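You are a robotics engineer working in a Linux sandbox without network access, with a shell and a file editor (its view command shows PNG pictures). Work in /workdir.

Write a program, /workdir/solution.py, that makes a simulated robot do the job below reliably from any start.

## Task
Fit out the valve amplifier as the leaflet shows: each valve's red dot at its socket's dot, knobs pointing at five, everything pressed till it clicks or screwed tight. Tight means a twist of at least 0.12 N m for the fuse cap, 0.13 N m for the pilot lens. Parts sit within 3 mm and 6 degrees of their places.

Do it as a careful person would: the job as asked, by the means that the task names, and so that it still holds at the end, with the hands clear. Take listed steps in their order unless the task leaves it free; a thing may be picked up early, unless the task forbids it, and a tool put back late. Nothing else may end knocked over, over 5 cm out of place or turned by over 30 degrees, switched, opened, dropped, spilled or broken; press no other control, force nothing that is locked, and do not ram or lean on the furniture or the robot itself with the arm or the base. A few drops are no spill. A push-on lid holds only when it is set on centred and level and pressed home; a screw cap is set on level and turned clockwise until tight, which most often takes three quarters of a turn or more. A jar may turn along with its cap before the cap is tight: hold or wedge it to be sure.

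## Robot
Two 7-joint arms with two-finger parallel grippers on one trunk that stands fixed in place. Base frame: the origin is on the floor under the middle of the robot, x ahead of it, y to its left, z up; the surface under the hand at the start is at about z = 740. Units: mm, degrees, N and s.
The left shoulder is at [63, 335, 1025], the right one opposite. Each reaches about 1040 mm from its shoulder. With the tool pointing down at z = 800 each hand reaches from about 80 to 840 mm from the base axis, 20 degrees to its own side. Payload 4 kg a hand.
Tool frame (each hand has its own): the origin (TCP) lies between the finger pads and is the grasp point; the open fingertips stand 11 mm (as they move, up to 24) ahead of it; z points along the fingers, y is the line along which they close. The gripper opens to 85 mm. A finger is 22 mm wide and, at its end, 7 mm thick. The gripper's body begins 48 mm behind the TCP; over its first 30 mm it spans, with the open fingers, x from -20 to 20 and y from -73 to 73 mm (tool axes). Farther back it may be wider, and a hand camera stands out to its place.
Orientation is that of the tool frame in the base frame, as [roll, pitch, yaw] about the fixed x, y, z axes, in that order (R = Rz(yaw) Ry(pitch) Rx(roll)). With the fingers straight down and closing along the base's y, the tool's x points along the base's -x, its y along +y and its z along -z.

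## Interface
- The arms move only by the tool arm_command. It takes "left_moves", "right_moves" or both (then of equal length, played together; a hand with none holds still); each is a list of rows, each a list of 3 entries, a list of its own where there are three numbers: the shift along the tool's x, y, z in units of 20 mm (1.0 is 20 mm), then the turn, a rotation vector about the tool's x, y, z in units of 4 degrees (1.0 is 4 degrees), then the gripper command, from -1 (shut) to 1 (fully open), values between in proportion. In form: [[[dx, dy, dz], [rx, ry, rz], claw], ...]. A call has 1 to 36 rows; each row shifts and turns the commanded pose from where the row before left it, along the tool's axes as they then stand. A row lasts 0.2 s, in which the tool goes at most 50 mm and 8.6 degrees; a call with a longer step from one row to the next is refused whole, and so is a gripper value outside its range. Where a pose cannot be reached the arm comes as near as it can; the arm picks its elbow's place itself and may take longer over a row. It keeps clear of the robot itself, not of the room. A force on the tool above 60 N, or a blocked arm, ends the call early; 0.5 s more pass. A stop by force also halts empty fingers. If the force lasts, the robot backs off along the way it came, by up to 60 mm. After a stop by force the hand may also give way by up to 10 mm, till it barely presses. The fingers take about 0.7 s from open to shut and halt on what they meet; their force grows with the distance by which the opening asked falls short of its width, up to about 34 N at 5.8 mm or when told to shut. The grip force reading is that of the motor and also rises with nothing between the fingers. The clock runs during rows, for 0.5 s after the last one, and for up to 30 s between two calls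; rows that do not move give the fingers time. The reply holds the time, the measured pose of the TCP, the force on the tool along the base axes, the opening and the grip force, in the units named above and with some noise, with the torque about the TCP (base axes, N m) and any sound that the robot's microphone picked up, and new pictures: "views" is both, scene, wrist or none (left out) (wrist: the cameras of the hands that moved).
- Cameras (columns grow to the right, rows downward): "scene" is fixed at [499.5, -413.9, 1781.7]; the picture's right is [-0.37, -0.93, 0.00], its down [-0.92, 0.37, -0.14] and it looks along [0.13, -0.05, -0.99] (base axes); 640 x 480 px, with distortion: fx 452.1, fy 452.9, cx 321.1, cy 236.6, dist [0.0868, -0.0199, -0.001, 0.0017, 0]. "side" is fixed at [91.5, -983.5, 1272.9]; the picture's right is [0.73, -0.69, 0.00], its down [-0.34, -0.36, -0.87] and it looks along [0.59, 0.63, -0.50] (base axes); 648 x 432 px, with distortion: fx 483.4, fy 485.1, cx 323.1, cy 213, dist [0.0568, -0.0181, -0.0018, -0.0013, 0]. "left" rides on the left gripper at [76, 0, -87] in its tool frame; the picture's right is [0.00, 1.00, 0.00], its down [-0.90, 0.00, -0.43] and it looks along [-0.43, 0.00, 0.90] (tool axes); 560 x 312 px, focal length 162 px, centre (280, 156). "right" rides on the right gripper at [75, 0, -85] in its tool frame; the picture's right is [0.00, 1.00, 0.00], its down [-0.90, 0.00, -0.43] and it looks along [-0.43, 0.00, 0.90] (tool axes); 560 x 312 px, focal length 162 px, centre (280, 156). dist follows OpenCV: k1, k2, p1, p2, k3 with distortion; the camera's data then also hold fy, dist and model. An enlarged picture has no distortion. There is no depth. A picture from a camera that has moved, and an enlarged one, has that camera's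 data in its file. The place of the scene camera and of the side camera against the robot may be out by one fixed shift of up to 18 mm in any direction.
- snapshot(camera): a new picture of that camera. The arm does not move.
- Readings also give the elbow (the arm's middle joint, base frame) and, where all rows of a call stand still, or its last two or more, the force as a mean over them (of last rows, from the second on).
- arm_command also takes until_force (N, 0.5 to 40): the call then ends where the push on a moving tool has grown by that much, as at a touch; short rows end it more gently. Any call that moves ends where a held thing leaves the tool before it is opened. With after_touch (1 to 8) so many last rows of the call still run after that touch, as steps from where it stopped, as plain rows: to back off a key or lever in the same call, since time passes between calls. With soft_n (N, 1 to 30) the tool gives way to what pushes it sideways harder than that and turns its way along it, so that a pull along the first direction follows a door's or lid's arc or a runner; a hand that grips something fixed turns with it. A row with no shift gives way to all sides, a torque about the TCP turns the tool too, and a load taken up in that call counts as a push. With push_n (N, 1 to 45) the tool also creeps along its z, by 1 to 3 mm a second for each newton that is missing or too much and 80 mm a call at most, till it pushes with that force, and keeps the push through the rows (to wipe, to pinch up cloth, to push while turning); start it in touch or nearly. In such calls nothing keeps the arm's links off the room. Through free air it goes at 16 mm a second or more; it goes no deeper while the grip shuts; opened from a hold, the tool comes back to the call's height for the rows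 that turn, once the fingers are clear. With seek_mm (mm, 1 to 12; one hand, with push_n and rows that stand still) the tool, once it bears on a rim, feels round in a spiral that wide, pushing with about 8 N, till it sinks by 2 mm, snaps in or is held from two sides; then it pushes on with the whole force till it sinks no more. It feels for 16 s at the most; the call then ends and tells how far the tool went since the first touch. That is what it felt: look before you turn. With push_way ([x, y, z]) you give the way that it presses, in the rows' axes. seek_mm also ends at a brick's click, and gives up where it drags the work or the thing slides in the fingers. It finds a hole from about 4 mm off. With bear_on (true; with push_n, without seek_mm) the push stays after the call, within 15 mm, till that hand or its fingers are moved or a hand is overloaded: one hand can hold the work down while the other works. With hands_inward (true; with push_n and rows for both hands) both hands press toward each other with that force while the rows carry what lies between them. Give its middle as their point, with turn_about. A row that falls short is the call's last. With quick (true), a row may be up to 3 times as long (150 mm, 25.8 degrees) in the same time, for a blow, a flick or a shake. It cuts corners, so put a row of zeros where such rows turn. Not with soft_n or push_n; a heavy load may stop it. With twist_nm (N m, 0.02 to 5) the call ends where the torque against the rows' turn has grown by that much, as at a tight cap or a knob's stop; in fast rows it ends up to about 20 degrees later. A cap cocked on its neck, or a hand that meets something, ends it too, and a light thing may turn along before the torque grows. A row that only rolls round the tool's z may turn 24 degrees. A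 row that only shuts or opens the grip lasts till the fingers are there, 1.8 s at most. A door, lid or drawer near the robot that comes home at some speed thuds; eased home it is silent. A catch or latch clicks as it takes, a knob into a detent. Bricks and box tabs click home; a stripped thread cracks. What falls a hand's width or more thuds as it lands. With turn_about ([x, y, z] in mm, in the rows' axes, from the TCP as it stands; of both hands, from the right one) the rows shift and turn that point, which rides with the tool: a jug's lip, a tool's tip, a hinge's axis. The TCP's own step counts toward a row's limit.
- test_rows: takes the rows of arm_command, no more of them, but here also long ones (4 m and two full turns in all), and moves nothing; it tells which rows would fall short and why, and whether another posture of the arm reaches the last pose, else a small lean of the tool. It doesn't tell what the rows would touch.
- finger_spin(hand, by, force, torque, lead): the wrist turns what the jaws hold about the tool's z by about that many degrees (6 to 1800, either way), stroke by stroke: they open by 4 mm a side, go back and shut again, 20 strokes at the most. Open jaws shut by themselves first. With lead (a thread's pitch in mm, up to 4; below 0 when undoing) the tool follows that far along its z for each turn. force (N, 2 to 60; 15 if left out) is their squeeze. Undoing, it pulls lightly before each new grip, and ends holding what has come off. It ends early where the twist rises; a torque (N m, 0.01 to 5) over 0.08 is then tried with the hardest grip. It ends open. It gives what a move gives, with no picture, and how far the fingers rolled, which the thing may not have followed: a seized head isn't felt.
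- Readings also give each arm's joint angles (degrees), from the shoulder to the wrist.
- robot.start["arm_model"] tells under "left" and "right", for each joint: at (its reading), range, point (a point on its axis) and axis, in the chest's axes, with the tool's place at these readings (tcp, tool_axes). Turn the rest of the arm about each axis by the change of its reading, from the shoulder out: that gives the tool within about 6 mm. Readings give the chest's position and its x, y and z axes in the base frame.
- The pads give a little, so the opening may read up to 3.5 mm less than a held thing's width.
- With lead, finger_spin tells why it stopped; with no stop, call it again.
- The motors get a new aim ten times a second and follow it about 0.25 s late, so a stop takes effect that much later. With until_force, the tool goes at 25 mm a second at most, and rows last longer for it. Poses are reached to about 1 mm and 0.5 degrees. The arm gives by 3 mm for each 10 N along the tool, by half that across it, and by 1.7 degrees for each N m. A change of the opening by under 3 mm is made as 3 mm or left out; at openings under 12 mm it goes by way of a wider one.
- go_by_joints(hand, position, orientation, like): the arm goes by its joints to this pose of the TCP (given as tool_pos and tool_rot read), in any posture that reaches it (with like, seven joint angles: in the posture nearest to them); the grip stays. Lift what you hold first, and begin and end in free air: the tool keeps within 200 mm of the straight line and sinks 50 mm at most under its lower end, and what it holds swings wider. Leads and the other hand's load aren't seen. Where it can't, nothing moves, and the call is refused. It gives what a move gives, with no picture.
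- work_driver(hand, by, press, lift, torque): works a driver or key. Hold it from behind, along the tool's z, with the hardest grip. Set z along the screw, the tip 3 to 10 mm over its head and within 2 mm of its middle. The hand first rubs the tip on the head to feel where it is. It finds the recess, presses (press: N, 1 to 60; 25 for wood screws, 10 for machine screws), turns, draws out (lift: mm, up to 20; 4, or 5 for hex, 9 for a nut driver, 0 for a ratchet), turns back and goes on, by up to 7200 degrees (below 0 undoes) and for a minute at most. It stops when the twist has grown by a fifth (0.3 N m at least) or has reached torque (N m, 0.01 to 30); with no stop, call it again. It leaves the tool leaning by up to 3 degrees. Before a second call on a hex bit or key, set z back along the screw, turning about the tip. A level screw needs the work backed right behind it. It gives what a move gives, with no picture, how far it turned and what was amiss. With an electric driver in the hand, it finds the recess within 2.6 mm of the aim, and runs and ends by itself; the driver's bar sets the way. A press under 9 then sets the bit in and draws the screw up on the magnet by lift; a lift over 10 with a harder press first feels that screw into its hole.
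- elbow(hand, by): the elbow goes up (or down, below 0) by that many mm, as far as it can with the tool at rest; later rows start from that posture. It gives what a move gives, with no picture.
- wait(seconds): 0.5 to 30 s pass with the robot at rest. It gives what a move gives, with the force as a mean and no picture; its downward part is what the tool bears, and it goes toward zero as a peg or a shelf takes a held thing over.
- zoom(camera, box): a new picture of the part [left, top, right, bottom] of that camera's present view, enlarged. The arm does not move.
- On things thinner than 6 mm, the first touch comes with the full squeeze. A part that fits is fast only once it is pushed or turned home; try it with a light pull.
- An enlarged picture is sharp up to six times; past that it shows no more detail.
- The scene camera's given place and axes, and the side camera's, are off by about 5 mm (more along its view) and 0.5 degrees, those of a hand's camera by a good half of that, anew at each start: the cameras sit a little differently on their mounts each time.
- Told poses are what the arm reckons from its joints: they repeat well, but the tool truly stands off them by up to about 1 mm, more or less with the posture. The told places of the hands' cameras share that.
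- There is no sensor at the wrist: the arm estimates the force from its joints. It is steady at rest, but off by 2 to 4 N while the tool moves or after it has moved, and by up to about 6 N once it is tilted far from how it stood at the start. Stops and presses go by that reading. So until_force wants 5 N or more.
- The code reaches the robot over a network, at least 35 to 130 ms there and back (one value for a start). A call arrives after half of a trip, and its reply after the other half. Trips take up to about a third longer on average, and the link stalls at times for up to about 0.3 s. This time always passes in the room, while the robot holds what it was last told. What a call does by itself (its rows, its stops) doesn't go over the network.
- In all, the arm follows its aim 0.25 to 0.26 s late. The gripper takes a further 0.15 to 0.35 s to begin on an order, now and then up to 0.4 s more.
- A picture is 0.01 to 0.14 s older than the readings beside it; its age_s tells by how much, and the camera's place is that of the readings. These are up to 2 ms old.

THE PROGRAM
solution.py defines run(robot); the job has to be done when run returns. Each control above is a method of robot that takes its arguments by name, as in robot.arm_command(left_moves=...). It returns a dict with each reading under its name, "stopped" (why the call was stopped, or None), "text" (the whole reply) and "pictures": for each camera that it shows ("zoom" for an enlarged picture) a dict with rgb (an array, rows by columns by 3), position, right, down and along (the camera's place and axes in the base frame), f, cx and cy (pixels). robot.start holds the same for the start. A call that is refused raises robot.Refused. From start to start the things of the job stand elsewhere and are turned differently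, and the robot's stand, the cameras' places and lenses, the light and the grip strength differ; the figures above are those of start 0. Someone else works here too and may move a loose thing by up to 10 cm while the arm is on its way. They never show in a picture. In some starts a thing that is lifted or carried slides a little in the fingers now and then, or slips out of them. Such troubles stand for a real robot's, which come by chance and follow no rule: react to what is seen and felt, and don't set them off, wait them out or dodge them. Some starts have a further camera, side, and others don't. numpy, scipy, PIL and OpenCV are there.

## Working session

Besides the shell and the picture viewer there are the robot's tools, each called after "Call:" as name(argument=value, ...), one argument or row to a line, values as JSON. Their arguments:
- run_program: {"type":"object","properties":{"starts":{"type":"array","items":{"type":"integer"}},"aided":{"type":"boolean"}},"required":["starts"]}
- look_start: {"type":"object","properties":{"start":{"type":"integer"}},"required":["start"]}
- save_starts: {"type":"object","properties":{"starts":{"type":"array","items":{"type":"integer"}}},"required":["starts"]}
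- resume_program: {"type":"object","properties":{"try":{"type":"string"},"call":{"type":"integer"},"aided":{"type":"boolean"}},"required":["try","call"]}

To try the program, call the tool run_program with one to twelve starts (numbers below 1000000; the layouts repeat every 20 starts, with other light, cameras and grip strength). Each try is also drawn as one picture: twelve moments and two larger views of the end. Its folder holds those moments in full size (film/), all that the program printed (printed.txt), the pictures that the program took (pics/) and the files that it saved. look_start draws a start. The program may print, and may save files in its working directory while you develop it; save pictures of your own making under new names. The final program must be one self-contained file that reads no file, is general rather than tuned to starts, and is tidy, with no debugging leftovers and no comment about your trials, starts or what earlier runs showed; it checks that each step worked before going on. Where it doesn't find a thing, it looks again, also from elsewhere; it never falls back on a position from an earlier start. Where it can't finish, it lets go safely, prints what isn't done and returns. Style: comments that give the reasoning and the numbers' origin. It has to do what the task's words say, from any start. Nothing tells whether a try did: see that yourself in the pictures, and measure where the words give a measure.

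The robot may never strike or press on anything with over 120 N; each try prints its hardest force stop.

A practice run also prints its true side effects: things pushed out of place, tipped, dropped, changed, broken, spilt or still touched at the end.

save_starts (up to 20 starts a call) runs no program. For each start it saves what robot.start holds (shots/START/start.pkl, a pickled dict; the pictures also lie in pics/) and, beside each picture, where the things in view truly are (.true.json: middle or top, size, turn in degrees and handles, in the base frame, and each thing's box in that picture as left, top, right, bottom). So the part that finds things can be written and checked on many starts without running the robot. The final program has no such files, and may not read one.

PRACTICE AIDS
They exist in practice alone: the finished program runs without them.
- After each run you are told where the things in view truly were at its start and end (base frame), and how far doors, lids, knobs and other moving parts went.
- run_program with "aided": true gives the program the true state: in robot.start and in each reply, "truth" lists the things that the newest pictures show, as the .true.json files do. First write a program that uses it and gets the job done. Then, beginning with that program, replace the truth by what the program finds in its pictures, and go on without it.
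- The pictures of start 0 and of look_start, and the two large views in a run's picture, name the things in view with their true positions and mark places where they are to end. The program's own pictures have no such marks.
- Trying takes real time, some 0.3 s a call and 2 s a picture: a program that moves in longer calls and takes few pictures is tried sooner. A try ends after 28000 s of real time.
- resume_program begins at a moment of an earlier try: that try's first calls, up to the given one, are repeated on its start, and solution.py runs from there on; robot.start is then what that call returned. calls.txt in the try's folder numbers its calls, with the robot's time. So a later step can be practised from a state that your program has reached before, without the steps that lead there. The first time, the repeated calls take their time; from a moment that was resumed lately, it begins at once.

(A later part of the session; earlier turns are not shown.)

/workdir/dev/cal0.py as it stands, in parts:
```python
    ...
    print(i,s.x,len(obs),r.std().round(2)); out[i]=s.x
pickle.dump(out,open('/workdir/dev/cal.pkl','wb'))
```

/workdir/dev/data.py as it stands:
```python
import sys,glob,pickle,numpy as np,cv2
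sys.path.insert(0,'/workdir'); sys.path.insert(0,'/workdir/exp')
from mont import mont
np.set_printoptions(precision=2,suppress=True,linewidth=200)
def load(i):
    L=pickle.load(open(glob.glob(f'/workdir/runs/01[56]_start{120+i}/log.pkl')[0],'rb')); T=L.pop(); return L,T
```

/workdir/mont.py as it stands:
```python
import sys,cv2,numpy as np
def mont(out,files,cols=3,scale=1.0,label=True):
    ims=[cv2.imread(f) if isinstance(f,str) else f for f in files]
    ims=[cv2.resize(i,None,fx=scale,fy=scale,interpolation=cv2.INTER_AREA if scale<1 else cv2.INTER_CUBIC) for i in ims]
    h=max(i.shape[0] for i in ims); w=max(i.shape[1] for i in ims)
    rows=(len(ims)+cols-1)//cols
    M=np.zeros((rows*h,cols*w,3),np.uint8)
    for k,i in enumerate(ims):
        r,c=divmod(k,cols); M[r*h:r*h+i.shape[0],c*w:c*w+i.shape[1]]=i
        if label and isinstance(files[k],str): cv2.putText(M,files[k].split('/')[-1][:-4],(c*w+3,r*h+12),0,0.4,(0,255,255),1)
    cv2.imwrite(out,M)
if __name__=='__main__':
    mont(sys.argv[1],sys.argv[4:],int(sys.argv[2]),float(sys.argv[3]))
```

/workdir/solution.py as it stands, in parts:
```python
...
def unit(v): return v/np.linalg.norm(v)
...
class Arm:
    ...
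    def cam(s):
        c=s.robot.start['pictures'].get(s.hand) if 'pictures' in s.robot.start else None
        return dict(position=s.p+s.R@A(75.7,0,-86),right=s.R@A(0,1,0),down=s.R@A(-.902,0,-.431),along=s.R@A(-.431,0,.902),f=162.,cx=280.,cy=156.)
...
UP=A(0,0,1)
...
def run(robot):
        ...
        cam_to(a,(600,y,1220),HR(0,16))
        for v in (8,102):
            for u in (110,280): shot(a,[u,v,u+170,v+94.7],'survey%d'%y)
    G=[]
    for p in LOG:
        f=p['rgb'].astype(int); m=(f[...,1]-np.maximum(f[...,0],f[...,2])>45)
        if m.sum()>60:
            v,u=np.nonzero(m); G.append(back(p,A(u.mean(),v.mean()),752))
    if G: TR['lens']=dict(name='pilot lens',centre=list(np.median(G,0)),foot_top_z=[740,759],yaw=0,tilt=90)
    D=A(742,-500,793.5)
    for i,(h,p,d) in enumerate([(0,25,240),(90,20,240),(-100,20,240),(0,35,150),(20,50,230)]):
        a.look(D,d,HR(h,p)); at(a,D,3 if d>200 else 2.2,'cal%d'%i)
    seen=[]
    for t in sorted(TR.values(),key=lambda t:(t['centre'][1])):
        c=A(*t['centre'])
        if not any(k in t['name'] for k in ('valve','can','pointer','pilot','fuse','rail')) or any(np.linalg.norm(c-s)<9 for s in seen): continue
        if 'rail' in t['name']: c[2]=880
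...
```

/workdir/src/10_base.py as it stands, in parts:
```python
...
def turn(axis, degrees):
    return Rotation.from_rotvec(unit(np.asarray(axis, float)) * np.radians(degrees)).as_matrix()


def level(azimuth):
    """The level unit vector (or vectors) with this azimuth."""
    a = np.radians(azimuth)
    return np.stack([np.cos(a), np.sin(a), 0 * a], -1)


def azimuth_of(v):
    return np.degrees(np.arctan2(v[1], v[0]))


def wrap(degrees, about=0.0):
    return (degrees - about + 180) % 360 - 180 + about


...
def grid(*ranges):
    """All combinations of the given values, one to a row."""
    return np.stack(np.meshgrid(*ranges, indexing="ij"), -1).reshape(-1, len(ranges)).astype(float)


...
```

View /workdir/v/a.png

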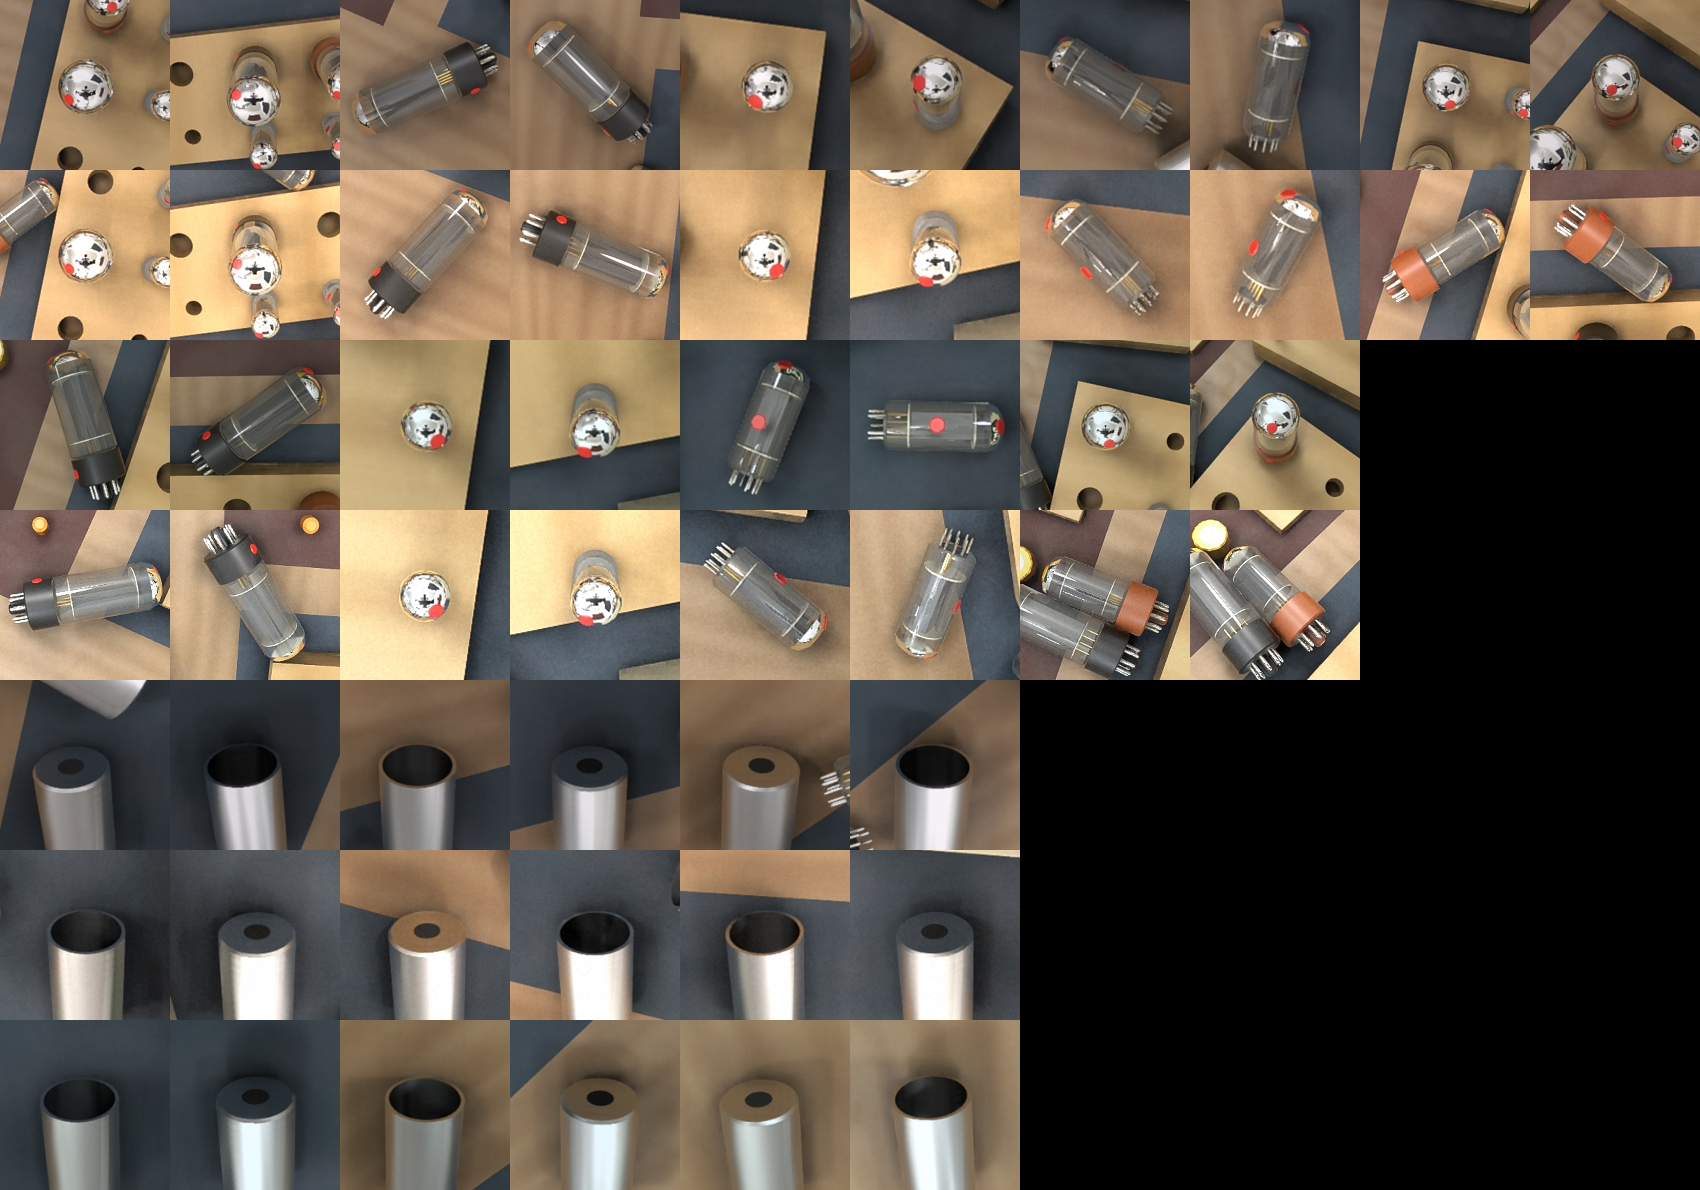

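```bash
cd /workdir; cat > mk.sh <<'EOF'
#!/bin/bash
# solution.py = src/*.py ; with an argument, exp/ARG.py is appended (dev hooks / experiments)
cd /workdir
python3 - "$@" <<'PY'
import glob,sys
parts=[open(f).read().strip('\n') for f in sorted(glob.glob('src/*.py'))]
text='\n\n\n'.join(parts)+'\n'
open('dev/prog.py','w').write(text)
for a in sys.argv[1:]: text+='\n\n'+open(f'exp/{a}.py').read()
open('solution.py','w').write(text)
PY
EOF
chmod +x mk.sh
cat > src/00_head.py <<'EOF'
"""Fits out the valve amplifier with the right arm, in the leaflet's order.

Every thing is a small model of convex solids. The same models are matched to the hand camera's
pictures, tell what hides what, and make a height map that the hand is kept above.
Units: mm, degrees, N.
"""
import cv2
import numpy as np
from scipy import ndimage
from scipy.optimize import least_squares
from scipy.spatial.transform import Rotation
EOF
cat > src/20_shapes.py <<'EOF'
# ---------------------------------------------------------------- shapes

COLOURS = ("grey", "black", "smoky", "bright", "white", "red", "green", "brown", "pine")


def spread(length, step):
    """Fractions at the middles of equal pieces of about `step`."""
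    n = max(1, round(length / step))
    return (np.arange(n) + 0.5) / n


class Solid:
    """A convex piece between two polygons (anticlockwise seen from the upper one), with sample
    points on its faces and edges. A face with no colour is one whose look can't be foretold."""

    def __init__(self, low, high, side=None, top=None, bottom=None, step=4.0):
        self.corners = np.r_[low, high]
        low2, high2 = np.roll(low, -1, 0), np.roll(high, -1, 0)
        n = len(low)
        lid = unit(np.cross(low[1] - low[0], low[2] - low[1]))
        self.normals = np.r_[unit(np.cross(high2 - low, high - low2)), [lid, -lid]]
        self.offsets = np.sum(self.normals * np.r_[low, high[:1], low[:1]], 1)
        self.colours = (side, top, bottom)
        skin, edges = [], []  # rows: point, face, area; and point, tangent, two faces, sharp
        rise = spread(np.linalg.norm(high - low, axis=1).mean(), step)
        for i in range(n):
            across = spread(np.linalg.norm(low2[i] - low[i]), step)
            for s in across:
                a, b = low[i] + s * (low2[i] - low[i]), high[i] + s * (high2[i] - high[i])
                da, db = (low2[i] - low[i]) / len(across), (high2[i] - high[i]) / len(across)
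                area = np.linalg.norm(np.cross((da + db) / 2, b - a)) / len(rise)
                skin += [[*(a + t * (b - a)), i, area] for t in rise]
                for rim, along, face, middle in ((b, db, n, high.mean(0)), (a, da, n + 1, low.mean(0))):
                    edges.append([*rim, *along, i, face, 1])
                    inward = spread(np.linalg.norm(high - high.mean(0), axis=1).mean(), step)
                    area = np.linalg.norm(np.cross(along, rim - middle)) / len(inward)
                    skin += [[*(middle + t * (rim - middle)), face, t * area] for t in inward]
            up = high[i] - low[i]
            edges += [[*(low[i] + t * up), *(up / len(rise)), i, (i - 1) % n, 0] for t in rise]
        self.skin, self.edges = np.array(skin), np.array(edges)

    def crossing(self, points, ways):
        """Where the lines point + t * way enter and leave; they miss where that is out of order."""
        slope = ways @ self.normals.T
        t = (self.offsets - points @ self.normals.T) / np.where(np.abs(slope) < 1e-9, 1e-9, slope)
        return np.where(slope <= -1e-9, t, -1e9).max(1), np.where(slope > -1e-9, t, 1e9).min(1)


def drum(low, high, radius, *colours, top_radius=None, at=(0, 0), step=None):
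    ring = level(np.arange(20) * 18.0)
    return Solid(ring * radius + [*at, low], ring * (top_radius or radius) + [*at, high], *colours,
                 step=step or np.clip(radius / 3.5, 1.5, 8))


def prism(low, high, polygon, *colours, step=8.0):
    return Solid(np.c_[polygon, [low] * len(polygon)], np.c_[polygon, [high] * len(polygon)], *colours, step=step)


def block(xs, ys, zs, *colours, step=8.0):
    (x0, x1), (y0, y1) = sorted(xs), sorted(ys)
    return prism(*zs, [(x0, y0), (x1, y0), (x1, y1), (x0, y1)], *colours, step=step)


class Shape:
    """Solids in a frame of their own: the origin is the middle of the foot, z the upright axis."""

    def __init__(self, name, *solids):
        self.name, self.solids = name, solids
        corners = np.concatenate([s.corners for s in solids])
        self.length = corners[:, 2].max()
        self.radius = np.linalg.norm(corners[:, :2], axis=1).max()
        self.size = np.linalg.norm(corners - UP * self.length / 2, axis=1).max()
        self.hull = np.concatenate([s.edges[:, :3] for s in solids] + [s.skin[:, :3] for s in solids])

    def hides(self, points, eye):
        ways = unit(eye - points)
        hidden = np.zeros(len(points), bool)
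        for solid in self.solids:
            enter, leave = solid.crossing(points, ways)
            hidden |= (leave > np.maximum(enter, 0) + 1) & (enter < np.linalg.norm(eye - points, axis=1))
        return hidden

    def seen_from(self, eye):
        """The skin (point, colour, weight) and the edges (point, way across, weight) in sight. A
        face weighs as the root of its apparent area, so that small marks have a say too."""
        skin, edges = [np.zeros((0, 5))], []
        for solid in self.solids:
            facing = solid.normals @ eye > solid.offsets
            points, face = solid.skin[:, :3], solid.skin[:, 3].astype(int)
            area = solid.skin[:, 4] * np.sum(solid.normals[face] * unit(eye - points), 1)
            group = np.maximum(face + 3 - len(facing), 0)
            for i, colour in enumerate(solid.colours):
                chosen = np.flatnonzero((group == i) & facing[face]) if colour else []
                if len(chosen):
                    chosen = chosen[~self.hides(points[chosen], eye)]
                    weight = area[chosen] / np.sqrt(area[chosen].sum() + 4)
                    skin.append(np.c_[points[chosen], np.full(len(chosen), COLOURS.index(colour)), weight])
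            one, other = facing[solid.edges[:, 6:8].astype(int)].T
            shown = solid.edges[(one != other) | (one & (solid.edges[:, 8] > 0))]
            across = np.cross(shown[:, 3:6], unit(eye - shown[:, :3]))
            edges.append(np.c_[shown[:, :3], unit(across), np.linalg.norm(across, axis=1)])
        edges = np.concatenate(edges)
        return np.concatenate(skin), edges[~self.hides(edges[:, :3], eye)]


class Thing:
    """A shape at a place. The x axis points to a valve's dot, or along a knob's pointer."""

    def __init__(self, shape, foot, axes):
        self.shape, self.foot, self.axes = shape, foot, axes
        self.score = 0.0

    @property
    def middle(self):
        return self.at(UP * self.shape.length / 2)

    @property
    def top(self):
        return self.at(UP * self.shape.length)

    @property
    def standing(self):
        return self.axes[2, 2] > 0.7

    @property
    def yaw(self):
        return azimuth_of(self.axes[:, 0])

    def at(self, local):
        return self.foot + local @ self.axes.T

    def local(self, points):
        return (points - self.foot) @ self.axes

    def moved(self, shift, turning=np.eye(3)):
        return Thing(self.shape, self.middle + shift + turning @ (self.foot - self.middle), turning @ self.axes)

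    def hides(self, points, eye):
        ways = unit(points - eye)
        near = np.linalg.norm(np.cross(ways, self.middle - eye), axis=1) < self.shape.size
        if near.any():
            near[near] = self.shape.hides(self.local(points[near]), self.local(eye))
        return near
EOF
cat > src/25_parts.py <<'EOF'
# ---------------------------------------------------------------- the kit
# Sizes were measured on enlarged pictures of the parts, to about half a millimetre.


def valve(name, base, radius, length, micas):
    """Pins and base, glass with the grey anode in it, two bright mica rings, a mirrored dome."""
    shoulder = length - 0.45 * radius
    return Shape(name, *base, drum(base[-1].corners[:, 2].max(), shoulder - 3, radius, "smoky"),
                 drum(shoulder - 3, shoulder, radius, "grey", top_radius=0.95 * radius),
                 drum(shoulder, length, 0.95 * radius, "grey", "bright", top_radius=0.5 * radius),
                 *[drum(h - 0.4, h + 0.4, radius + 0.05, "bright") for h in micas])


RECTIFIER = valve("rectifier valve", [drum(0, 12, 9.5, "grey"), drum(12, 31, 16.5, "brown", "brown", "brown")],
                  14.5, 86, (41.5, 70))
POWER = valve("power valve", [drum(0, 12, 9.5, "grey"), drum(12, 31, 16.5, "black", "black", "black")],
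              15.5, 100, (41.5, 84))
PREAMP = valve("preamp valve", [drum(0, 7, 6.2)], 10.5, 56, (17, 44.5))
CAN = Shape("shield can", drum(0, 56, 14.5, "bright", "bright"))
BULB = Shape("pilot bulb", drum(0, 10, 4.4), drum(10, 20, 5.0, "white"), drum(20, 25, 5.0, "white", "white", top_radius=2.2))
FUSE = Shape("fuse", drum(0, 32, 3.1, "grey", "bright"))
LENS = Shape("pilot lens", drum(0, 12, 9.5, "grey"), drum(12, 25, 9.5, "green"),
             drum(25, 29, 9.5, "green", "green", top_radius=5.5))
CAP = Shape("fuse cap", drum(0, 20.5, 9.7, "black", "black"))
KNOB = Shape("knob", drum(0, 7, 10.7, "red", "red"),
             prism(7, 21, [(-15.5, -5), (-3, -5.75), (16, -1.5), (16, 1.5), (-3, 5.75), (-15.5, 5)], "red", "red", step=2),
             block((-2, 15), (-1, 1), (21, 21.2), None, "white", step=1.5))
RACK = Shape("valve rack", block((-91, 91), (-56, 56), (0, 22), None, "pine"))
STAND = Shape("rail stand", block((-40.5, 40.5), (-63, 63), (0, 20), None, "pine"))
FUSE_BLOCK = Shape("fuse block", block((-48.5, 48.5), (-20, 20), (0, 16), None, "pine", step=5))

PLATE = 53.5  # the chassis plate above the bench
# Places on the plate, from its middle: x to the rear, y to the left.
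OCTAL_SOCKETS = [(55, 47), (55, -4), (55, -55)]
NOVAL_SOCKETS = [(-6, 20), (-6, -32), (-6, -84)]
SOCKET_DOTS = np.array([(x - 25.5, y, 0) for x, y in OCTAL_SOCKETS] + [(x - 20, y, 0) for x, y in NOVAL_SOCKETS])
FUSE_HOLDER, PILOT_HOLDER = (-12, 100), (-62, 100)
SHAFTS = [(-65, 30), (-65, -35), (-65, -100)]
RAIL_PLACES = [(0, 167), (0, -167)]
CHASSIS = Shape("chassis", block((-95, 95), (-180, 180), (-PLATE, 0), step=40),
                block((25, 88), (82, 156), (0, 62), step=40), block((25, 88), (-156, -92), (0, 55), step=40),
                *[drum(0, 12.8, 16.5, at=p) for p in OCTAL_SOCKETS], *[drum(0, 14.3, 12, at=p) for p in NOVAL_SOCKETS],
                drum(0, 8, 11, at=FUSE_HOLDER), drum(0, 8.5, 11, at=PILOT_HOLDER), *[drum(0, 15, 5, at=p) for p in SHAFTS])
EOF
cat > src/30_pictures.py <<'EOF'
# ---------------------------------------------------------------- pictures


def ramp(x, low, high):
    return np.clip((x - low) / (high - low), 0, 1)


class Camera:
    """What is learnt about the hand camera at the start: how it truly sits on its mount (a shift,
    and a turn in hundredths of a radian, along its own axes) and what it shows for neutral grey."""

    def __init__(self):
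        self.error = np.zeros(6)
        self.neutral = vec(150, 150, 150)


class Picture:
    def __init__(self, data, camera, hand=None):
        self.rgb, self.f = data["rgb"], data["f"]
        self.centre = vec(data["cx"], data["cy"]) - 0.5  # array indices count from a pixel's middle
        self.told_eye = np.array(data["position"], float)
        self.told_axes = Rotation.from_matrix(np.c_[data["right"], data["down"], data["along"]]).as_matrix()
        self.camera, self.hand, self.layers = camera, hand, None
        self.correct(camera.error)

    def correct(self, error):
        self.eye = self.told_eye + self.told_axes @ error[:3]
        self.axes = self.told_axes @ Rotation.from_rotvec(error[3:] / 100).as_matrix()

    def pixels(self, points):
        q = (points - self.eye) @ self.axes
        return (self.f * q[..., :2] / np.maximum(q[..., 2:], 1) + self.centre).astype(np.float32)

    def on_level(self, pixels, z):
        ways = np.c_[(pixels - self.centre) / self.f, np.ones(len(pixels))] @ self.axes.T
        return self.eye + ways * (z - self.eye[2]) / ways[:, 2:]

    def holds(self, points, border=2):
        pixels = self.pixels(points)
        return np.all((pixels > border) & (pixels < vec(*self.rgb.shape[1::-1]) - 1 - border), -1)

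    def shows(self, points, others=()):
        shown = self.holds(points)
        for thing in [*others, self.hand] if self.hand else others:
            shown[shown] = ~thing.hides(points[shown], self.eye)
        return shown

    def prepare(self):
        """Lightness and two colour ratios as logarithms, which shade and exposure hardly change;
        from them, how well each pixel fits each of COLOURS, from -1 to 1."""
        if self.layers is not None:
            return
        rgb = cv2.GaussianBlur(self.rgb.astype(np.float32), (0, 0), 0.7)
        s = np.log((rgb + 3) / self.camera.neutral).astype(np.float32)
        unclipped = 1 - ramp(rgb.min(2), 205, 235)
        light, a, b = s.mean(2), (s[..., 0] - s[..., 1]) * unclipped, (s[..., 2] - s[..., 1]) * unclipped
        grey = 1 - ramp(np.hypot(a, b), 0.06, 0.125)
        self.tone = np.dstack([light, a, b])
        self.layers = 2 * np.concatenate([
            grey,
            grey * (1 - ramp(light, -0.75, -0.45)),
            grey * ramp(light, -1.35, -1.05) * (1 - ramp(light, -0.1, 0.3)),
            grey * ramp(light, -0.6, -0.25),
            (1 - ramp(np.hypot(a, b), 0.12, 0.3)) * ramp(light, -0.3, 0.05),
            ramp(a + 1.5 * np.minimum(b, 0), 0.22, 0.42),
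            ramp(-a, 0.2, 0.5),
            ramp(a, 0.3, 0.4) * (1 - ramp(a + 1.5 * b, 0.3, 0.5)) * ramp(b, -0.6, -0.45),
            (1 - ramp(b, -0.34, -0.29)) * (1 - ramp(a, 0.28, 0.36)) * ramp(a, 0.05, 0.12)]).astype(np.float32) - 1

    def likeness(self, points, colours):
        self.prepare()
        pixels = np.atleast_3d(self.pixels(points).T).T if points.ndim == 2 else self.pixels(points)
        pixels = pixels.reshape(-1, points.shape[-2], 2)
        pixels[..., 1] = np.clip(pixels[..., 1], 0, len(self.rgb) - 1) + colours * len(self.rgb)
        return cv2.remap(self.layers, pixels, None, cv2.INTER_LINEAR).reshape(points.shape[:-1])

    def tones(self, points):
        self.prepare()
        pixels = self.pixels(points).reshape(-1, points.shape[-2], 2)
        return cv2.remap(self.tone, pixels, None, cv2.INTER_LINEAR, borderMode=cv2.BORDER_REPLICATE).reshape(points.shape)


class Sight:
    """What one picture should show of a thing, and how well it does."""

    def __init__(self, thing, picture, others):
        self.picture = picture
        skin, edges = thing.shape.seen_from(thing.local(picture.eye))
        self.skin = skin[picture.shows(thing.at(skin[:, :3]), others)]
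        self.edges = edges[picture.shows(thing.at(edges[:, :3]), others)]
        self.share = self.skin[:, 4].sum() / (skin[:, 4].sum() + 1e-9) if len(self.edges) else 0.0
        self.pixel = np.linalg.norm(thing.middle - picture.eye) / picture.f

    def scores(self, feet, axes, blur):
        """For each trial pose: the colours' fit (-1 to 1) plus the contrast across the edges (0 to 1)."""
        def placed(local):
            return feet[:, None] + local @ axes.transpose(0, 2, 1)

        colours = self.picture.likeness(placed(self.skin[:, :3]), self.skin[:, 3])
        reach = self.edges[:, 3:6] * max(self.pixel, blur)
        jump = self.picture.tones(placed(self.edges[:, :3] + reach)) - self.picture.tones(placed(self.edges[:, :3] - reach))
        contrast = np.tanh(np.linalg.norm(jump * np.float32([1.5, 4, 4]), axis=-1))
        return np.average(colours, 1, self.skin[:, 4]) + np.average(contrast, 1, self.edges[:, 6])


def freedoms_of(thing, height=False):
    """The ways in which a thing at rest can be off: rows of a shift and a turn."""
    rows = [0, 1] + [2] * height
    if not thing.standing or thing.shape in (KNOB, RACK, STAND, FUSE_BLOCK):
        rows.append(5)
    return np.eye(6)[rows]


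def fit(thing, pictures, others=(), freedoms=None, step=2.0, finest=0.12):
    """The thing, moved to where it matches the pictures best: a pattern search with shrinking
    steps. A turn counts by how far it moves the thing's ends."""
    freedoms = freedoms_of(thing) if freedoms is None else freedoms
    pattern = grid(*[(0, -1, 1)] * len(freedoms)) @ freedoms
    sights = None
    for _ in range(40):
        if sights is None:
            sights = [s for s in (Sight(thing, p, others) for p in pictures) if s.share > 0.15]
        if not sights:
            thing = thing.moved(0)
            thing.score = -1.0
            break
        turnings = Rotation.from_rotvec(pattern[:, 3:] * step / thing.shape.size).as_matrix()
        feet = thing.middle + pattern[:, :3] * step + turnings @ (thing.foot - thing.middle)
        axes = turnings @ thing.axes
        scores = np.average([s.scores(feet, axes, 0.6 * step) for s in sights], 0, [s.share for s in sights])
        best = int(np.argmax(scores))
        thing = Thing(thing.shape, feet[best], axes[best])
        thing.score = scores[best]
        if best == 0:
            if step <= finest * 1.1:
                break
            step /= 2
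            sights = None if 0.4 < step <= 0.8 else sights
    return thing
EOF
./mk.sh
cat > dev/kit.py <<'EOF'
from data import load,mont
import pickle,time,sys
from prog import *
np.set_printoptions(precision=2,suppress=True,linewidth=200)
cal=pickle.load(open('/workdir/dev/cal.pkl','rb'))
BYNAME={'rectifier valve':RECTIFIER,'power valve':POWER,'preamp valve':PREAMP,'shield can':CAN,'pilot bulb':BULB,'fuse':FUSE,'pilot lens':LENS,'fuse cap':CAP,'pointer knob':KNOB}
def setup(i):
    L,T=load(i); cam=Camera(); cam.error=cal[i][:6]; ch=Thing(CHASSIS,cal[i][6:9],turn(UP,cal[i][9]))
    P=[Picture(p,cam) for p in L]
    for p,d in zip(P,L): p.tag=d['tag']; p.thing=d.get('thing')
    pts=ch.at(np.c_[grid(np.arange(-90,20,6),np.arange(-170,170,6)),np.zeros(19*57)]); c=[]
    for p in P[:12]:
        uv=p.pixels(pts[p.holds(pts)]).round().astype(int); c.append(p.rgb[uv[:,1],uv[:,0]])
    cam.neutral=(np.median(np.concatenate(c),0)+3)*np.exp([-.05,0,.145])
    return P,T,ch
def overlay(p,things,k=2,others=()):
    im=cv2.resize(p.rgb[:,:,::-1],None,fx=k,fy=k,interpolation=cv2.INTER_CUBIC)
    for t in things:
        s=Sight(t,p,[o for o in others if o is not t])
        for u in (p.pixels(t.at(s.edges[:,:3]))+.5)*k-.5: cv2.circle(im,tuple((u*16).astype(int)),12,(0,255,0),-1,cv2.LINE_AA,4)
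    return im
def cropped(p,t,n=220,others=(),marg=1.25):
    c=p.pixels(t.middle); k=p.f/((t.middle-p.eye)@p.axes[:,2])*max(t.shape.size,14)*marg*2/n
    M=np.array([[k,0,c[0]-k*n/2],[0,k,c[1]-k*n/2]])
    im=cv2.warpAffine(p.rgb,M,(n,n),flags=cv2.WARP_INVERSE_MAP|cv2.INTER_CUBIC)[:,:,::-1].copy()
    s=Sight(t,p,others)
    for u in (p.pixels(t.at(s.edges[:,:3]))-M[:,2])/k: cv2.circle(im,tuple(map(int,u*16)),8,(0,255,0),-1,cv2.LINE_AA,4)
    cv2.putText(im,'%s %.2f'%(t.shape.name[:8],t.score),(2,12),0,.45,(0,255,255),1)
    return im
EOF
cd dev; cat > t1.py <<'EOF'
from kit import *
P,T,ch=setup(3)
ims=[overlay(p,[ch],2) for p in P if p.tag in('cal0','cal1','cal2','cal4')]
mont('../v/a.png',ims,2,0.85)
EOF
python3 t1.py
```

```text
(no output)
```

View /workdir/v/a.png

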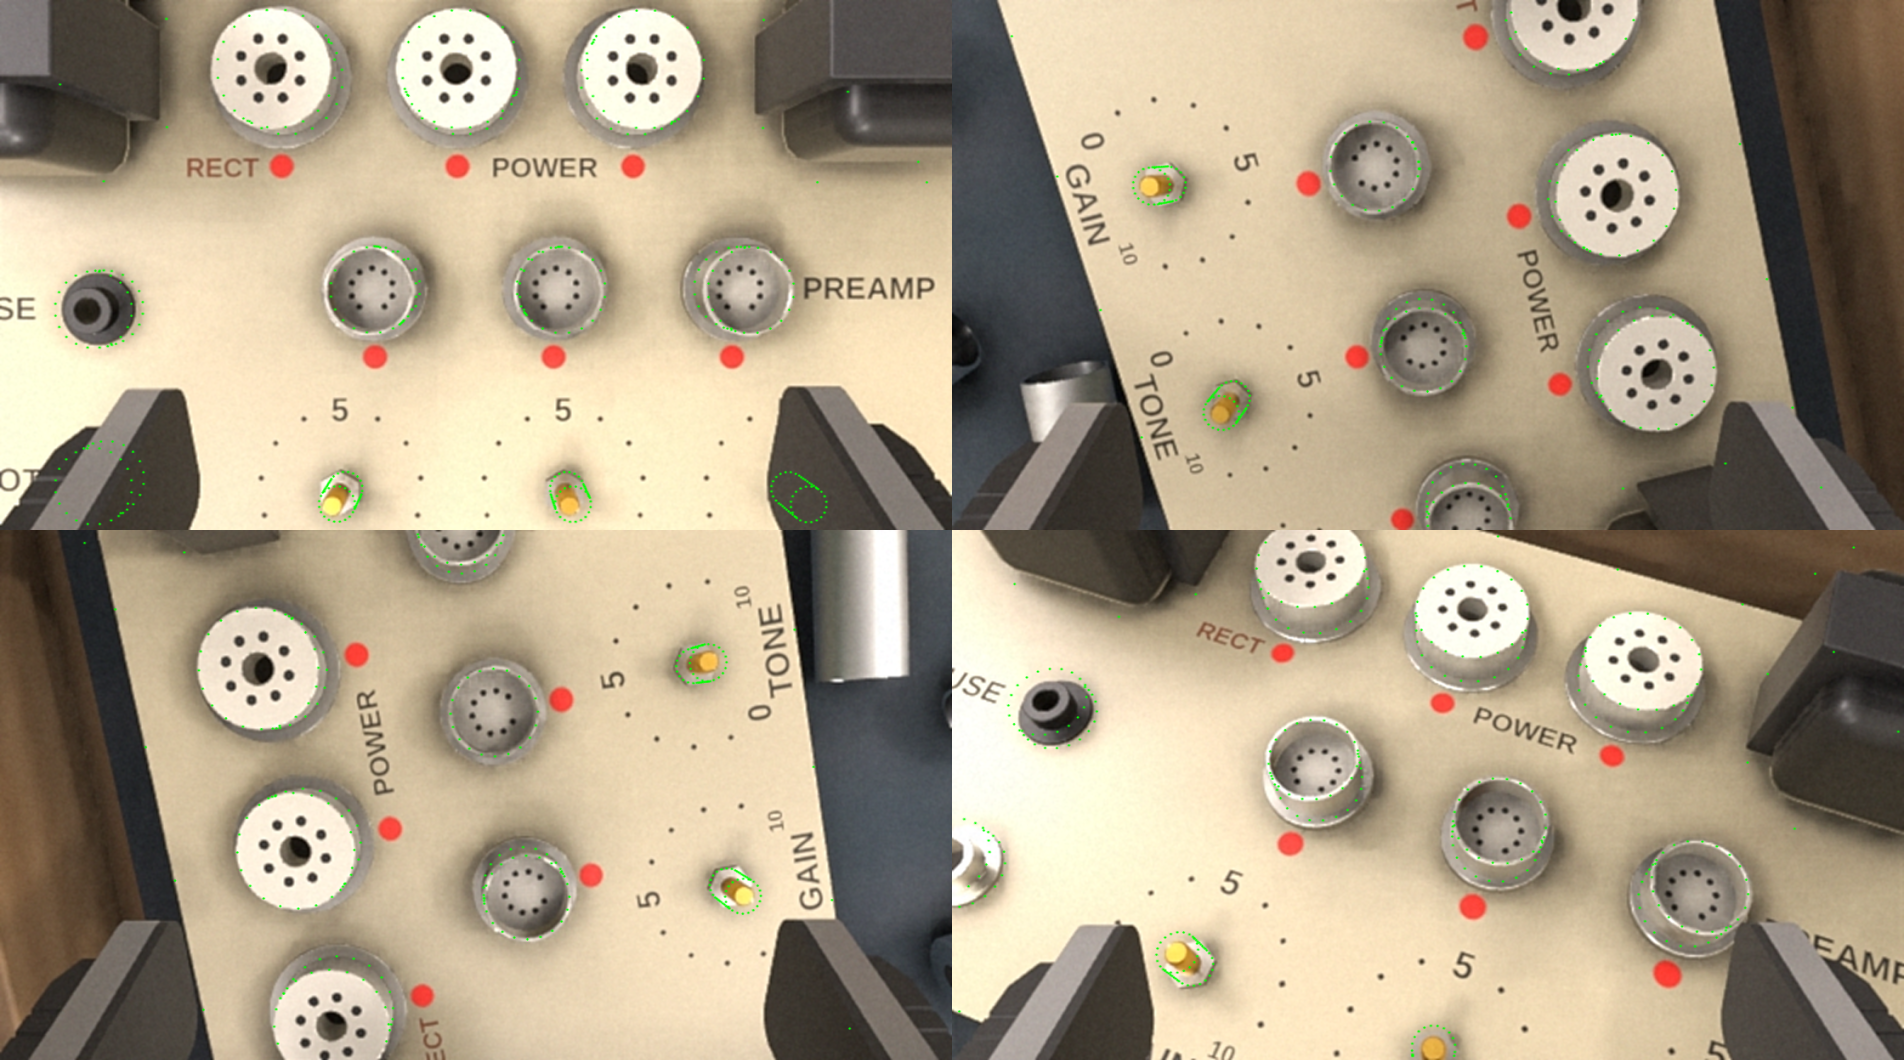

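```bash
cd /workdir/dev; cat >> kit.py <<'EOF'
def wire(im,p,t,k=1,col=(0,255,0),solids=None):
    for s in (solids or t.shape.solids):
        c=t.at(s.corners); n=len(c)//2
        for i in range(n):
            for a,b in ((i,(i+1)%n),(n+i,n+(i+1)%n))+(((i,n+i),) if n<9 else ()):
                if min((c[a]-p.eye)@p.axes[:,2],(c[b]-p.eye)@p.axes[:,2])<5: continue
                u=((p.pixels(c[[a,b]])+.5)*k-.5)*16
                if np.abs(u).max()<1e6: cv2.line(im,tuple(map(int,u[0])),tuple(map(int,u[1])),col,1,cv2.LINE_AA,4)
    return im
def big(p,k): return cv2.resize(p.rgb[:,:,::-1],None,fx=k,fy=k,interpolation=cv2.INTER_CUBIC)
EOF
cat > t1.py <<'EOF'
from kit import *
ims=[]
S=[block((25, 88), (82, 156), (0, 62)), block((25, 88), (-156, -92), (0, 55)),block((135,200),(-500,500),(-53.5,26.5))]
for i in (3,16):
    P,T,ch=setup(i)
    sel=[p for p in P if p.holds(ch.at(vec(55,120,40)[None]),60)[0] or p.holds(ch.at(vec(55,-120,40)[None]),50)[0]]
    print([p.tag for p in sel])
    ims+=[wire(big(p,1.1),p,ch,1.1,solids=S) for p in sel]
    ims+=[wire(big(p,1.1),p,ch,1.1,solids=S) for p in P if 'rail' in p.tag][:2]
mont('../v/a.png',ims[:12],3)
EOF
python3 t1.py
```

```text
['survey-750', 'survey-470', 'survey-470', 'survey-190']
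['survey-750', 'survey-470', 'survey-470', 'survey-190']
```

View /workdir/v/a.png

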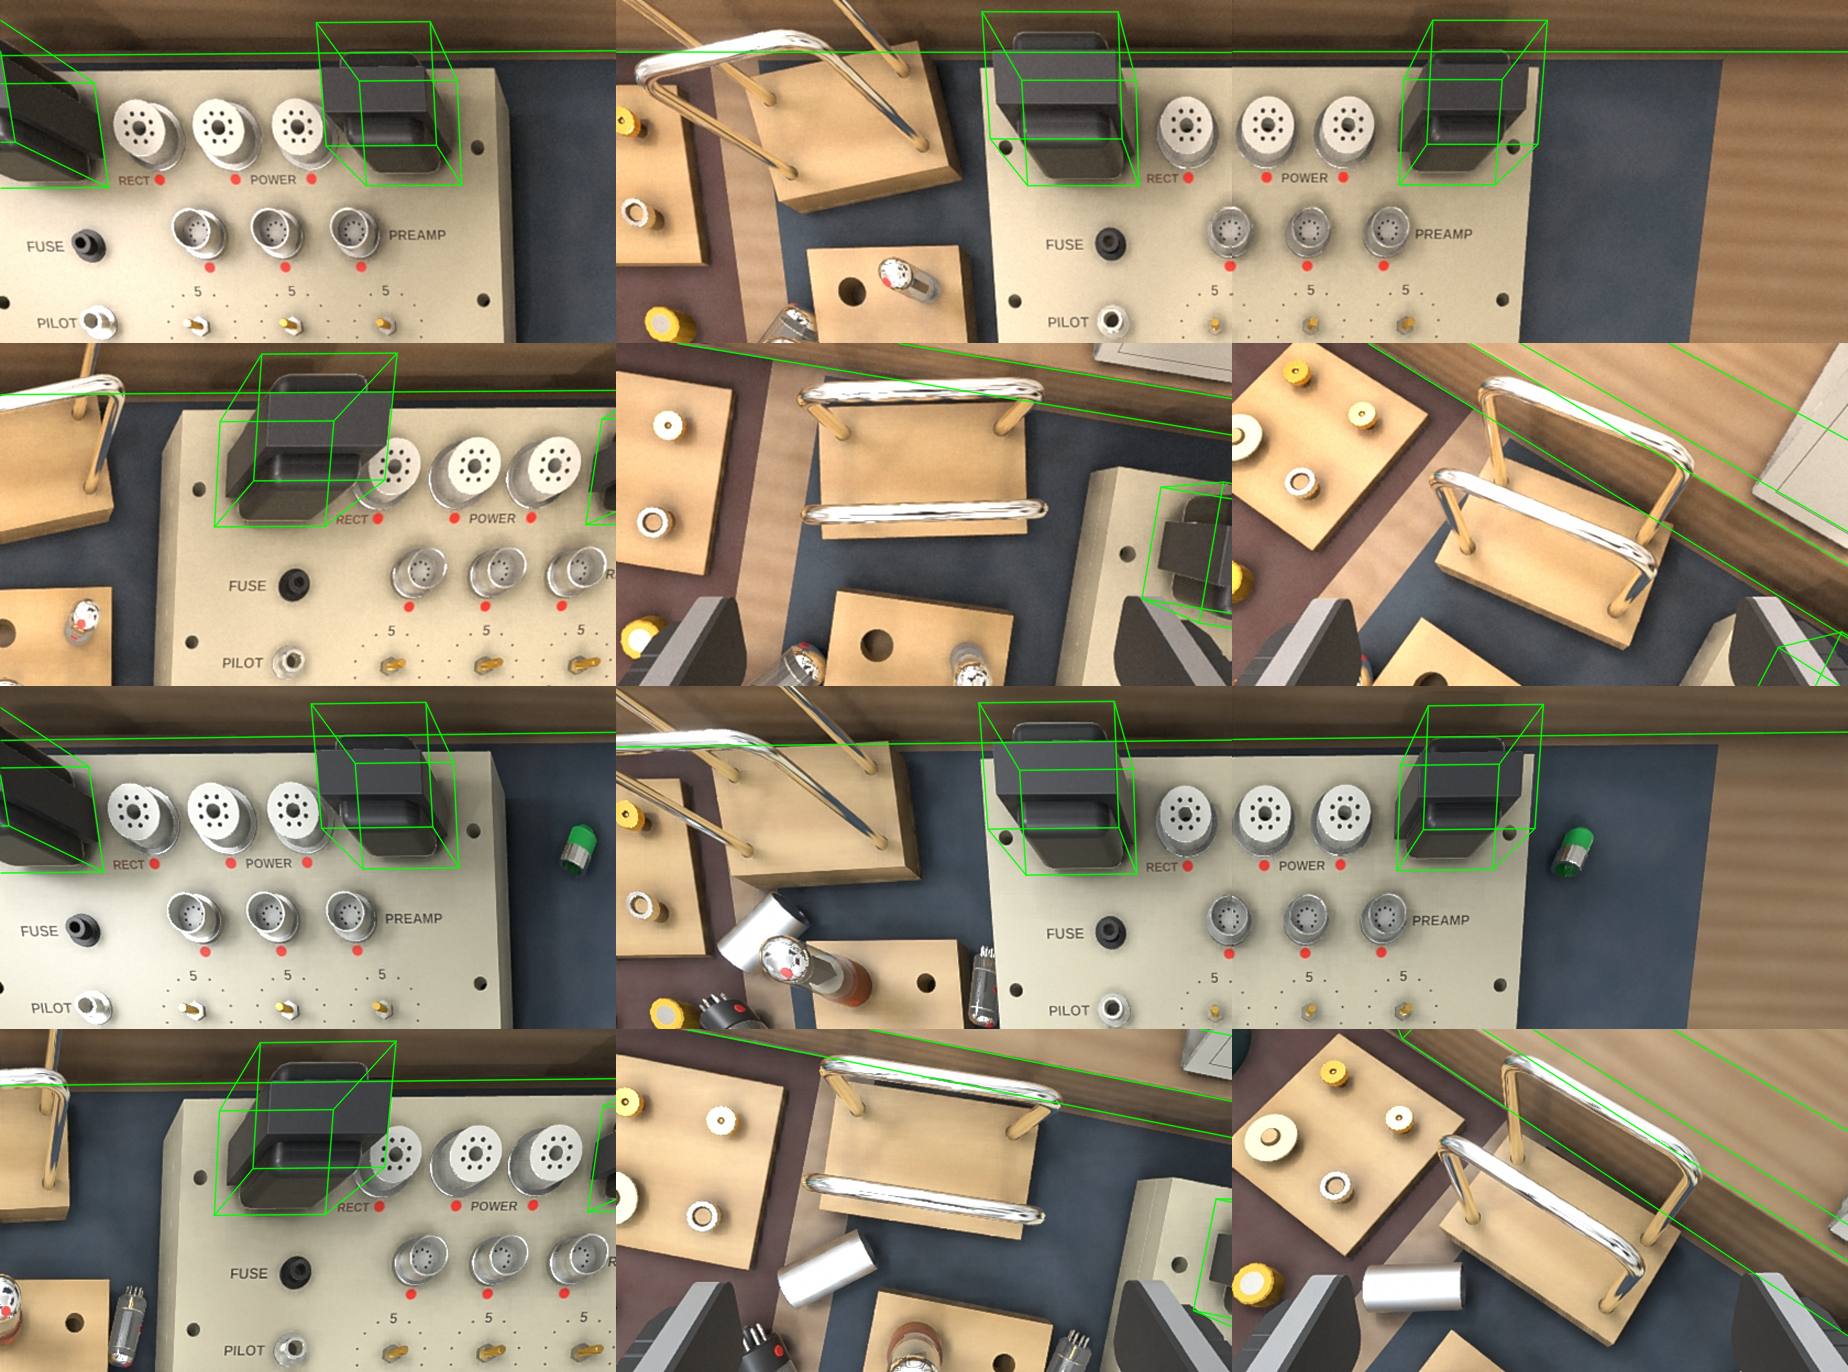

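```bash
cd /workdir/dev; cat > t1.py <<'EOF'
from kit import *
P,T,ch=setup(3)
sel=[p for p in P if p.holds(ch.at(vec(55,120,40)[None]),60)[0] or p.holds(ch.at(vec(55,-120,40)[None]),50)[0]]+[p for p in P if 'rail' in p.tag][:2]
def ray(k,x,y):
    p=sel[k]; u=vec(x-616*(k%3),y-343*(k//3))/1.1; return p.eye,unit(p.on_level(u[None],700)[0]-p.eye)
def tri(*o):
    M=0;b=0
    for k,x,y in o:
        e,d=ray(k,x,y); N=np.eye(3)-np.outer(d,d); M=M+N; b=b+N@e
    return ch.local(np.linalg.solve(M,b))
print(tri((1,994,79),(3,280,392)),tri((1,1117,79),(3,392,392)),tri((1,996,106),(3,276,427)),tri((1,1119,106),(3,388,427)))
print(tri((0,329,67),(2,1424,66)),tri((0,426,67),(2,1524,66)),tri((0,331,94),(2,1420,96)),tri((0,432,94),(2,1522,96)))
for z in (790,800,810,820,830):
    print(z,[ch.local((lambda e,d:e+d*(z-e[2])/d[2])(*ray(*o))) for o in ((4,1230,412),(5,1845,568),(4,1200,378),(5,1755,492))])
EOF
python3 t1.py
cat > t2.py <<'EOF'
from kit import *
DROOP={RECTIFIER:3.5,POWER:2,PREAMP:1}
def lying(sh,xy,az,z=740):
    R=turn(UP,az)@turn([0,1,0],90+DROOP.get(sh,0)); return Thing(sh,vec(*xy,z+sh.radius-(0.5 if sh in(POWER,RECTIFIER) else 0))-R[:,2]*sh.length/2,R)
ims=[]
for i in map(int,sys.argv[1:]):
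    P,T,ch=setup(i); bench=ch.foot[2]-PLATE
    for k,p in enumerate(P):
        if not p.tag.startswith('close0') or p.thing['name'] not in BYNAME: continue
        t=p.thing; sh=BYNAME[t['name']]; c=vec(*t['centre']); t0=time.time()
        if t['tilt']>45: H=[lying(sh,c[:2],a,bench) for a in range(0,360,20)]
        else: H=[Thing(sh,vec(*c[:2],t['foot_top_z'][0]-740+bench),turn(UP,a)) for a in (range(0,360,20) if sh is KNOB else [0])]
        H=sorted(H,key=lambda h:-Sight(h,p,()).scores(h.foot[None],h.axes[None],1.5)[0])[:2]
        F=sorted([fit(h,[p]) for h in H],key=lambda f:-f.score); f=F[0]; g=fit(f,[P[k+1]])
        print(i,sh.name,f.standing,'%.2f %.2f %.2f'%(f.score,F[-1].score,g.score),f.middle-c,g.middle-c,'yaw %.1f %.1f'%(wrap(f.yaw-t['yaw']),wrap(g.yaw-t['yaw'])),'%.2fs'%(time.time()-t0))
        ims+=[cropped(p,f,150),cropped(P[k+1],g,150)]
mont('../v/a.png',ims,12)
EOF
python3 t2.py 0 7
```

```text
[ 56.73 149.38  71.61] [61.68 84.16 62.38] [ 42.54 149.33  70.08] [46.86 83.44 61.31]
[ 71.89 -92.24  43.03] [  70.61 -149.62   44.99] [ 58.   -91.41  40.97] [  57.51 -151.42   41.53]
790 [array([135.89, 123.26,  -3.02]), array([148.61, 143.19,  -3.02]), array([151.85, 143.1 ,  -3.02]), array([161.39, 204.81,  -3.02])]
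800 [array([133.22, 128.63,   6.98]), array([143.26, 146.64,   6.98]), array([148.65, 147.81,   6.98]), array([155.6 , 206.12,   6.98])]
810 [array([130.55, 133.99,  16.98]), array([137.91, 150.09,  16.98]), array([145.45, 152.51,  16.98]), array([149.8 , 207.43,  16.98])]
820 [array([127.88, 139.36,  26.98]), array([132.55, 153.54,  26.98]), array([142.25, 157.22,  26.98]), array([144.  , 208.74,  26.98])]
830 [array([125.22, 144.73,  36.98]), array([127.2 , 156.99,  36.98]), array([139.05, 161.92,  36.98]), array([138.2 , 210.04,  36.98])]
0 fuse cap True 1.57 1.57 1.01 [-0.88 -0.62  0.02] [-0.38 -0.5   0.02] yaw -67.0 -67.0 0.19s
0 pilot bulb True 1.41 1.41 1.20 [-0.88  0.25  0.27] [-1.62 -0.25  0.27] yaw 8.0 8.0 0.17s
0 pilot lens False 1.68 1.67 1.52 [ 3.25  1.5  -2.73] [ 3.12  1.5  -2.73] yaw -120.7 -120.7 0.25s
0 knob True 1.60 1.60 1.44 [ 0.   -0.62  0.37] [ 0.12 -0.75  0.37] yaw 90.5 90.5 0.27s
0 knob True 1.54 1.54 0.98 [-0.75 -1.25  0.37] [-1.5  -2.12  0.37] yaw 89.8 89.8 0.25s
0 knob True 1.57 1.57 1.19 [ 0.38 -0.75  0.37] [ 0.38 -0.62  0.37] yaw 90.4 91.2 0.32s
0 shield can False 1.24 1.24 0.96 [-0.5  -1.    0.27] [ 0.   -1.63  0.27] yaw 0.1 0.1 0.18s
0 shield can False 1.17 1.17 1.05 [-1.38 -0.88  0.27] [-0.88 -0.5   0.27] yaw 179.2 179.5 0.17s
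0 shield can False 1.18 1.18 0.92 [-0.5  -1.13  0.27] [ 0.   -1.62  0.27] yaw -0.0 0.2 0.20s
0 preamp valve True 0.64 0.64 0.32 [-1.5  -1.75 -1.23] [-1.38 -1.88 -1.23] yaw 120.0 120.0 0.18s
0 preamp valve True 0.62 0.62 0.47 [-0.62 -0.88 -1.23] [ 0.25 -3.12 -1.23] yaw 45.0 45.0 0.18s
0 preamp valve False 0.41 0.41 0.44 [ 0.   -1.88  0.32] [-0.12 -0.75  0.32] yaw 81.0 86.5 0.29s
0 rectifier valve True 0.69 0.69 0.34 [-1.88 -1.5  -1.23] [ 0.12 -1.88 -1.23] yaw 65.0 65.0 0.22s
0 power valve True 0.77 0.77 0.23 [ 1.38  0.25 -1.23] [-0.5  -5.12 -1.23] yaw 130.0 130.0 0.22s
0 power valve False 0.28 -0.02 0.31 [-2.   -2.   -0.23] [-2.13 -1.75 -0.23] yaw -91.3 -94.0 0.41s
7 pilot bulb True 1.45 1.45 1.00 [0.12 0.88 0.18] [1.   0.38 0.18] yaw -146.0 -146.0 0.10s
7 pilot lens False 0.60 0.60 0.65 [ 2.88 -2.88 -2.82] [ 0.75 -4.25 -2.82] yaw 134.8 127.8 0.18s
7 knob True 1.59 1.59 1.47 [ 0.   -0.62  0.28] [ 0.38 -0.62  0.28] yaw 91.2 90.8 0.21s
7 knob True 1.50 1.50 1.04 [-1.12  0.62  0.28] [-1.12  1.    0.28] yaw 89.7 88.3 0.20s
7 fuse cap True 1.49 1.49 0.73 [-1.62 -0.75 -0.07] [-1.62 -0.62 -0.07] yaw -149.0 -149.0 0.09s
7 knob True 1.50 1.50 1.05 [-0.25 -0.75  0.28] [-0.12 -0.75  0.28] yaw 89.8 89.1 0.20s
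7 shield can False 1.01 1.01 0.78 [-0.75  0.12  0.18] [-0.62  0.12  0.18] yaw 180.0 180.0 0.12s
7 shield can False 1.03 1.03 0.99 [-3.5  -2.75  0.18] [0.5  0.75 0.18] yaw -179.9 -179.5 0.13s
7 preamp valve False 0.80 0.77 0.81 [ 0.12 -1.    0.23] [ 1.   -0.75  0.23] yaw 89.3 94.2 0.23s
7 preamp valve False 0.60 0.60 0.38 [-1.75 -0.25  0.23] [-7.13  3.37  0.23] yaw -93.5 -97.7 0.24s
7 shield can False 0.97 0.97 0.71 [ 1.37 -1.88  0.18] [-0.13 -0.75  0.18] yaw 179.9 -179.5 0.13s
7 preamp valve True 0.61 0.61 0.39 [-0.38 -1.   -1.32] [-0.5  -3.38 -1.32] yaw 45.0 45.0 0.11s
7 rectifier valve True 0.58 0.58 0.32 [ 1.38  0.88 -1.32] [ 0.38 -1.   -1.32] yaw 65.0 65.0 0.12s
7 power valve False 0.38 0.38 0.52 [ 0.   -0.88 -0.32] [ 0.   -0.63 -0.32] yaw -92.2 -94.2 0.37s
7 power valve False 0.36 -0.00 0.29 [-0.13 -0.75 -0.32] [-0.13 -1.5  -0.32] yaw -95.6 -92.9 0.38s
```

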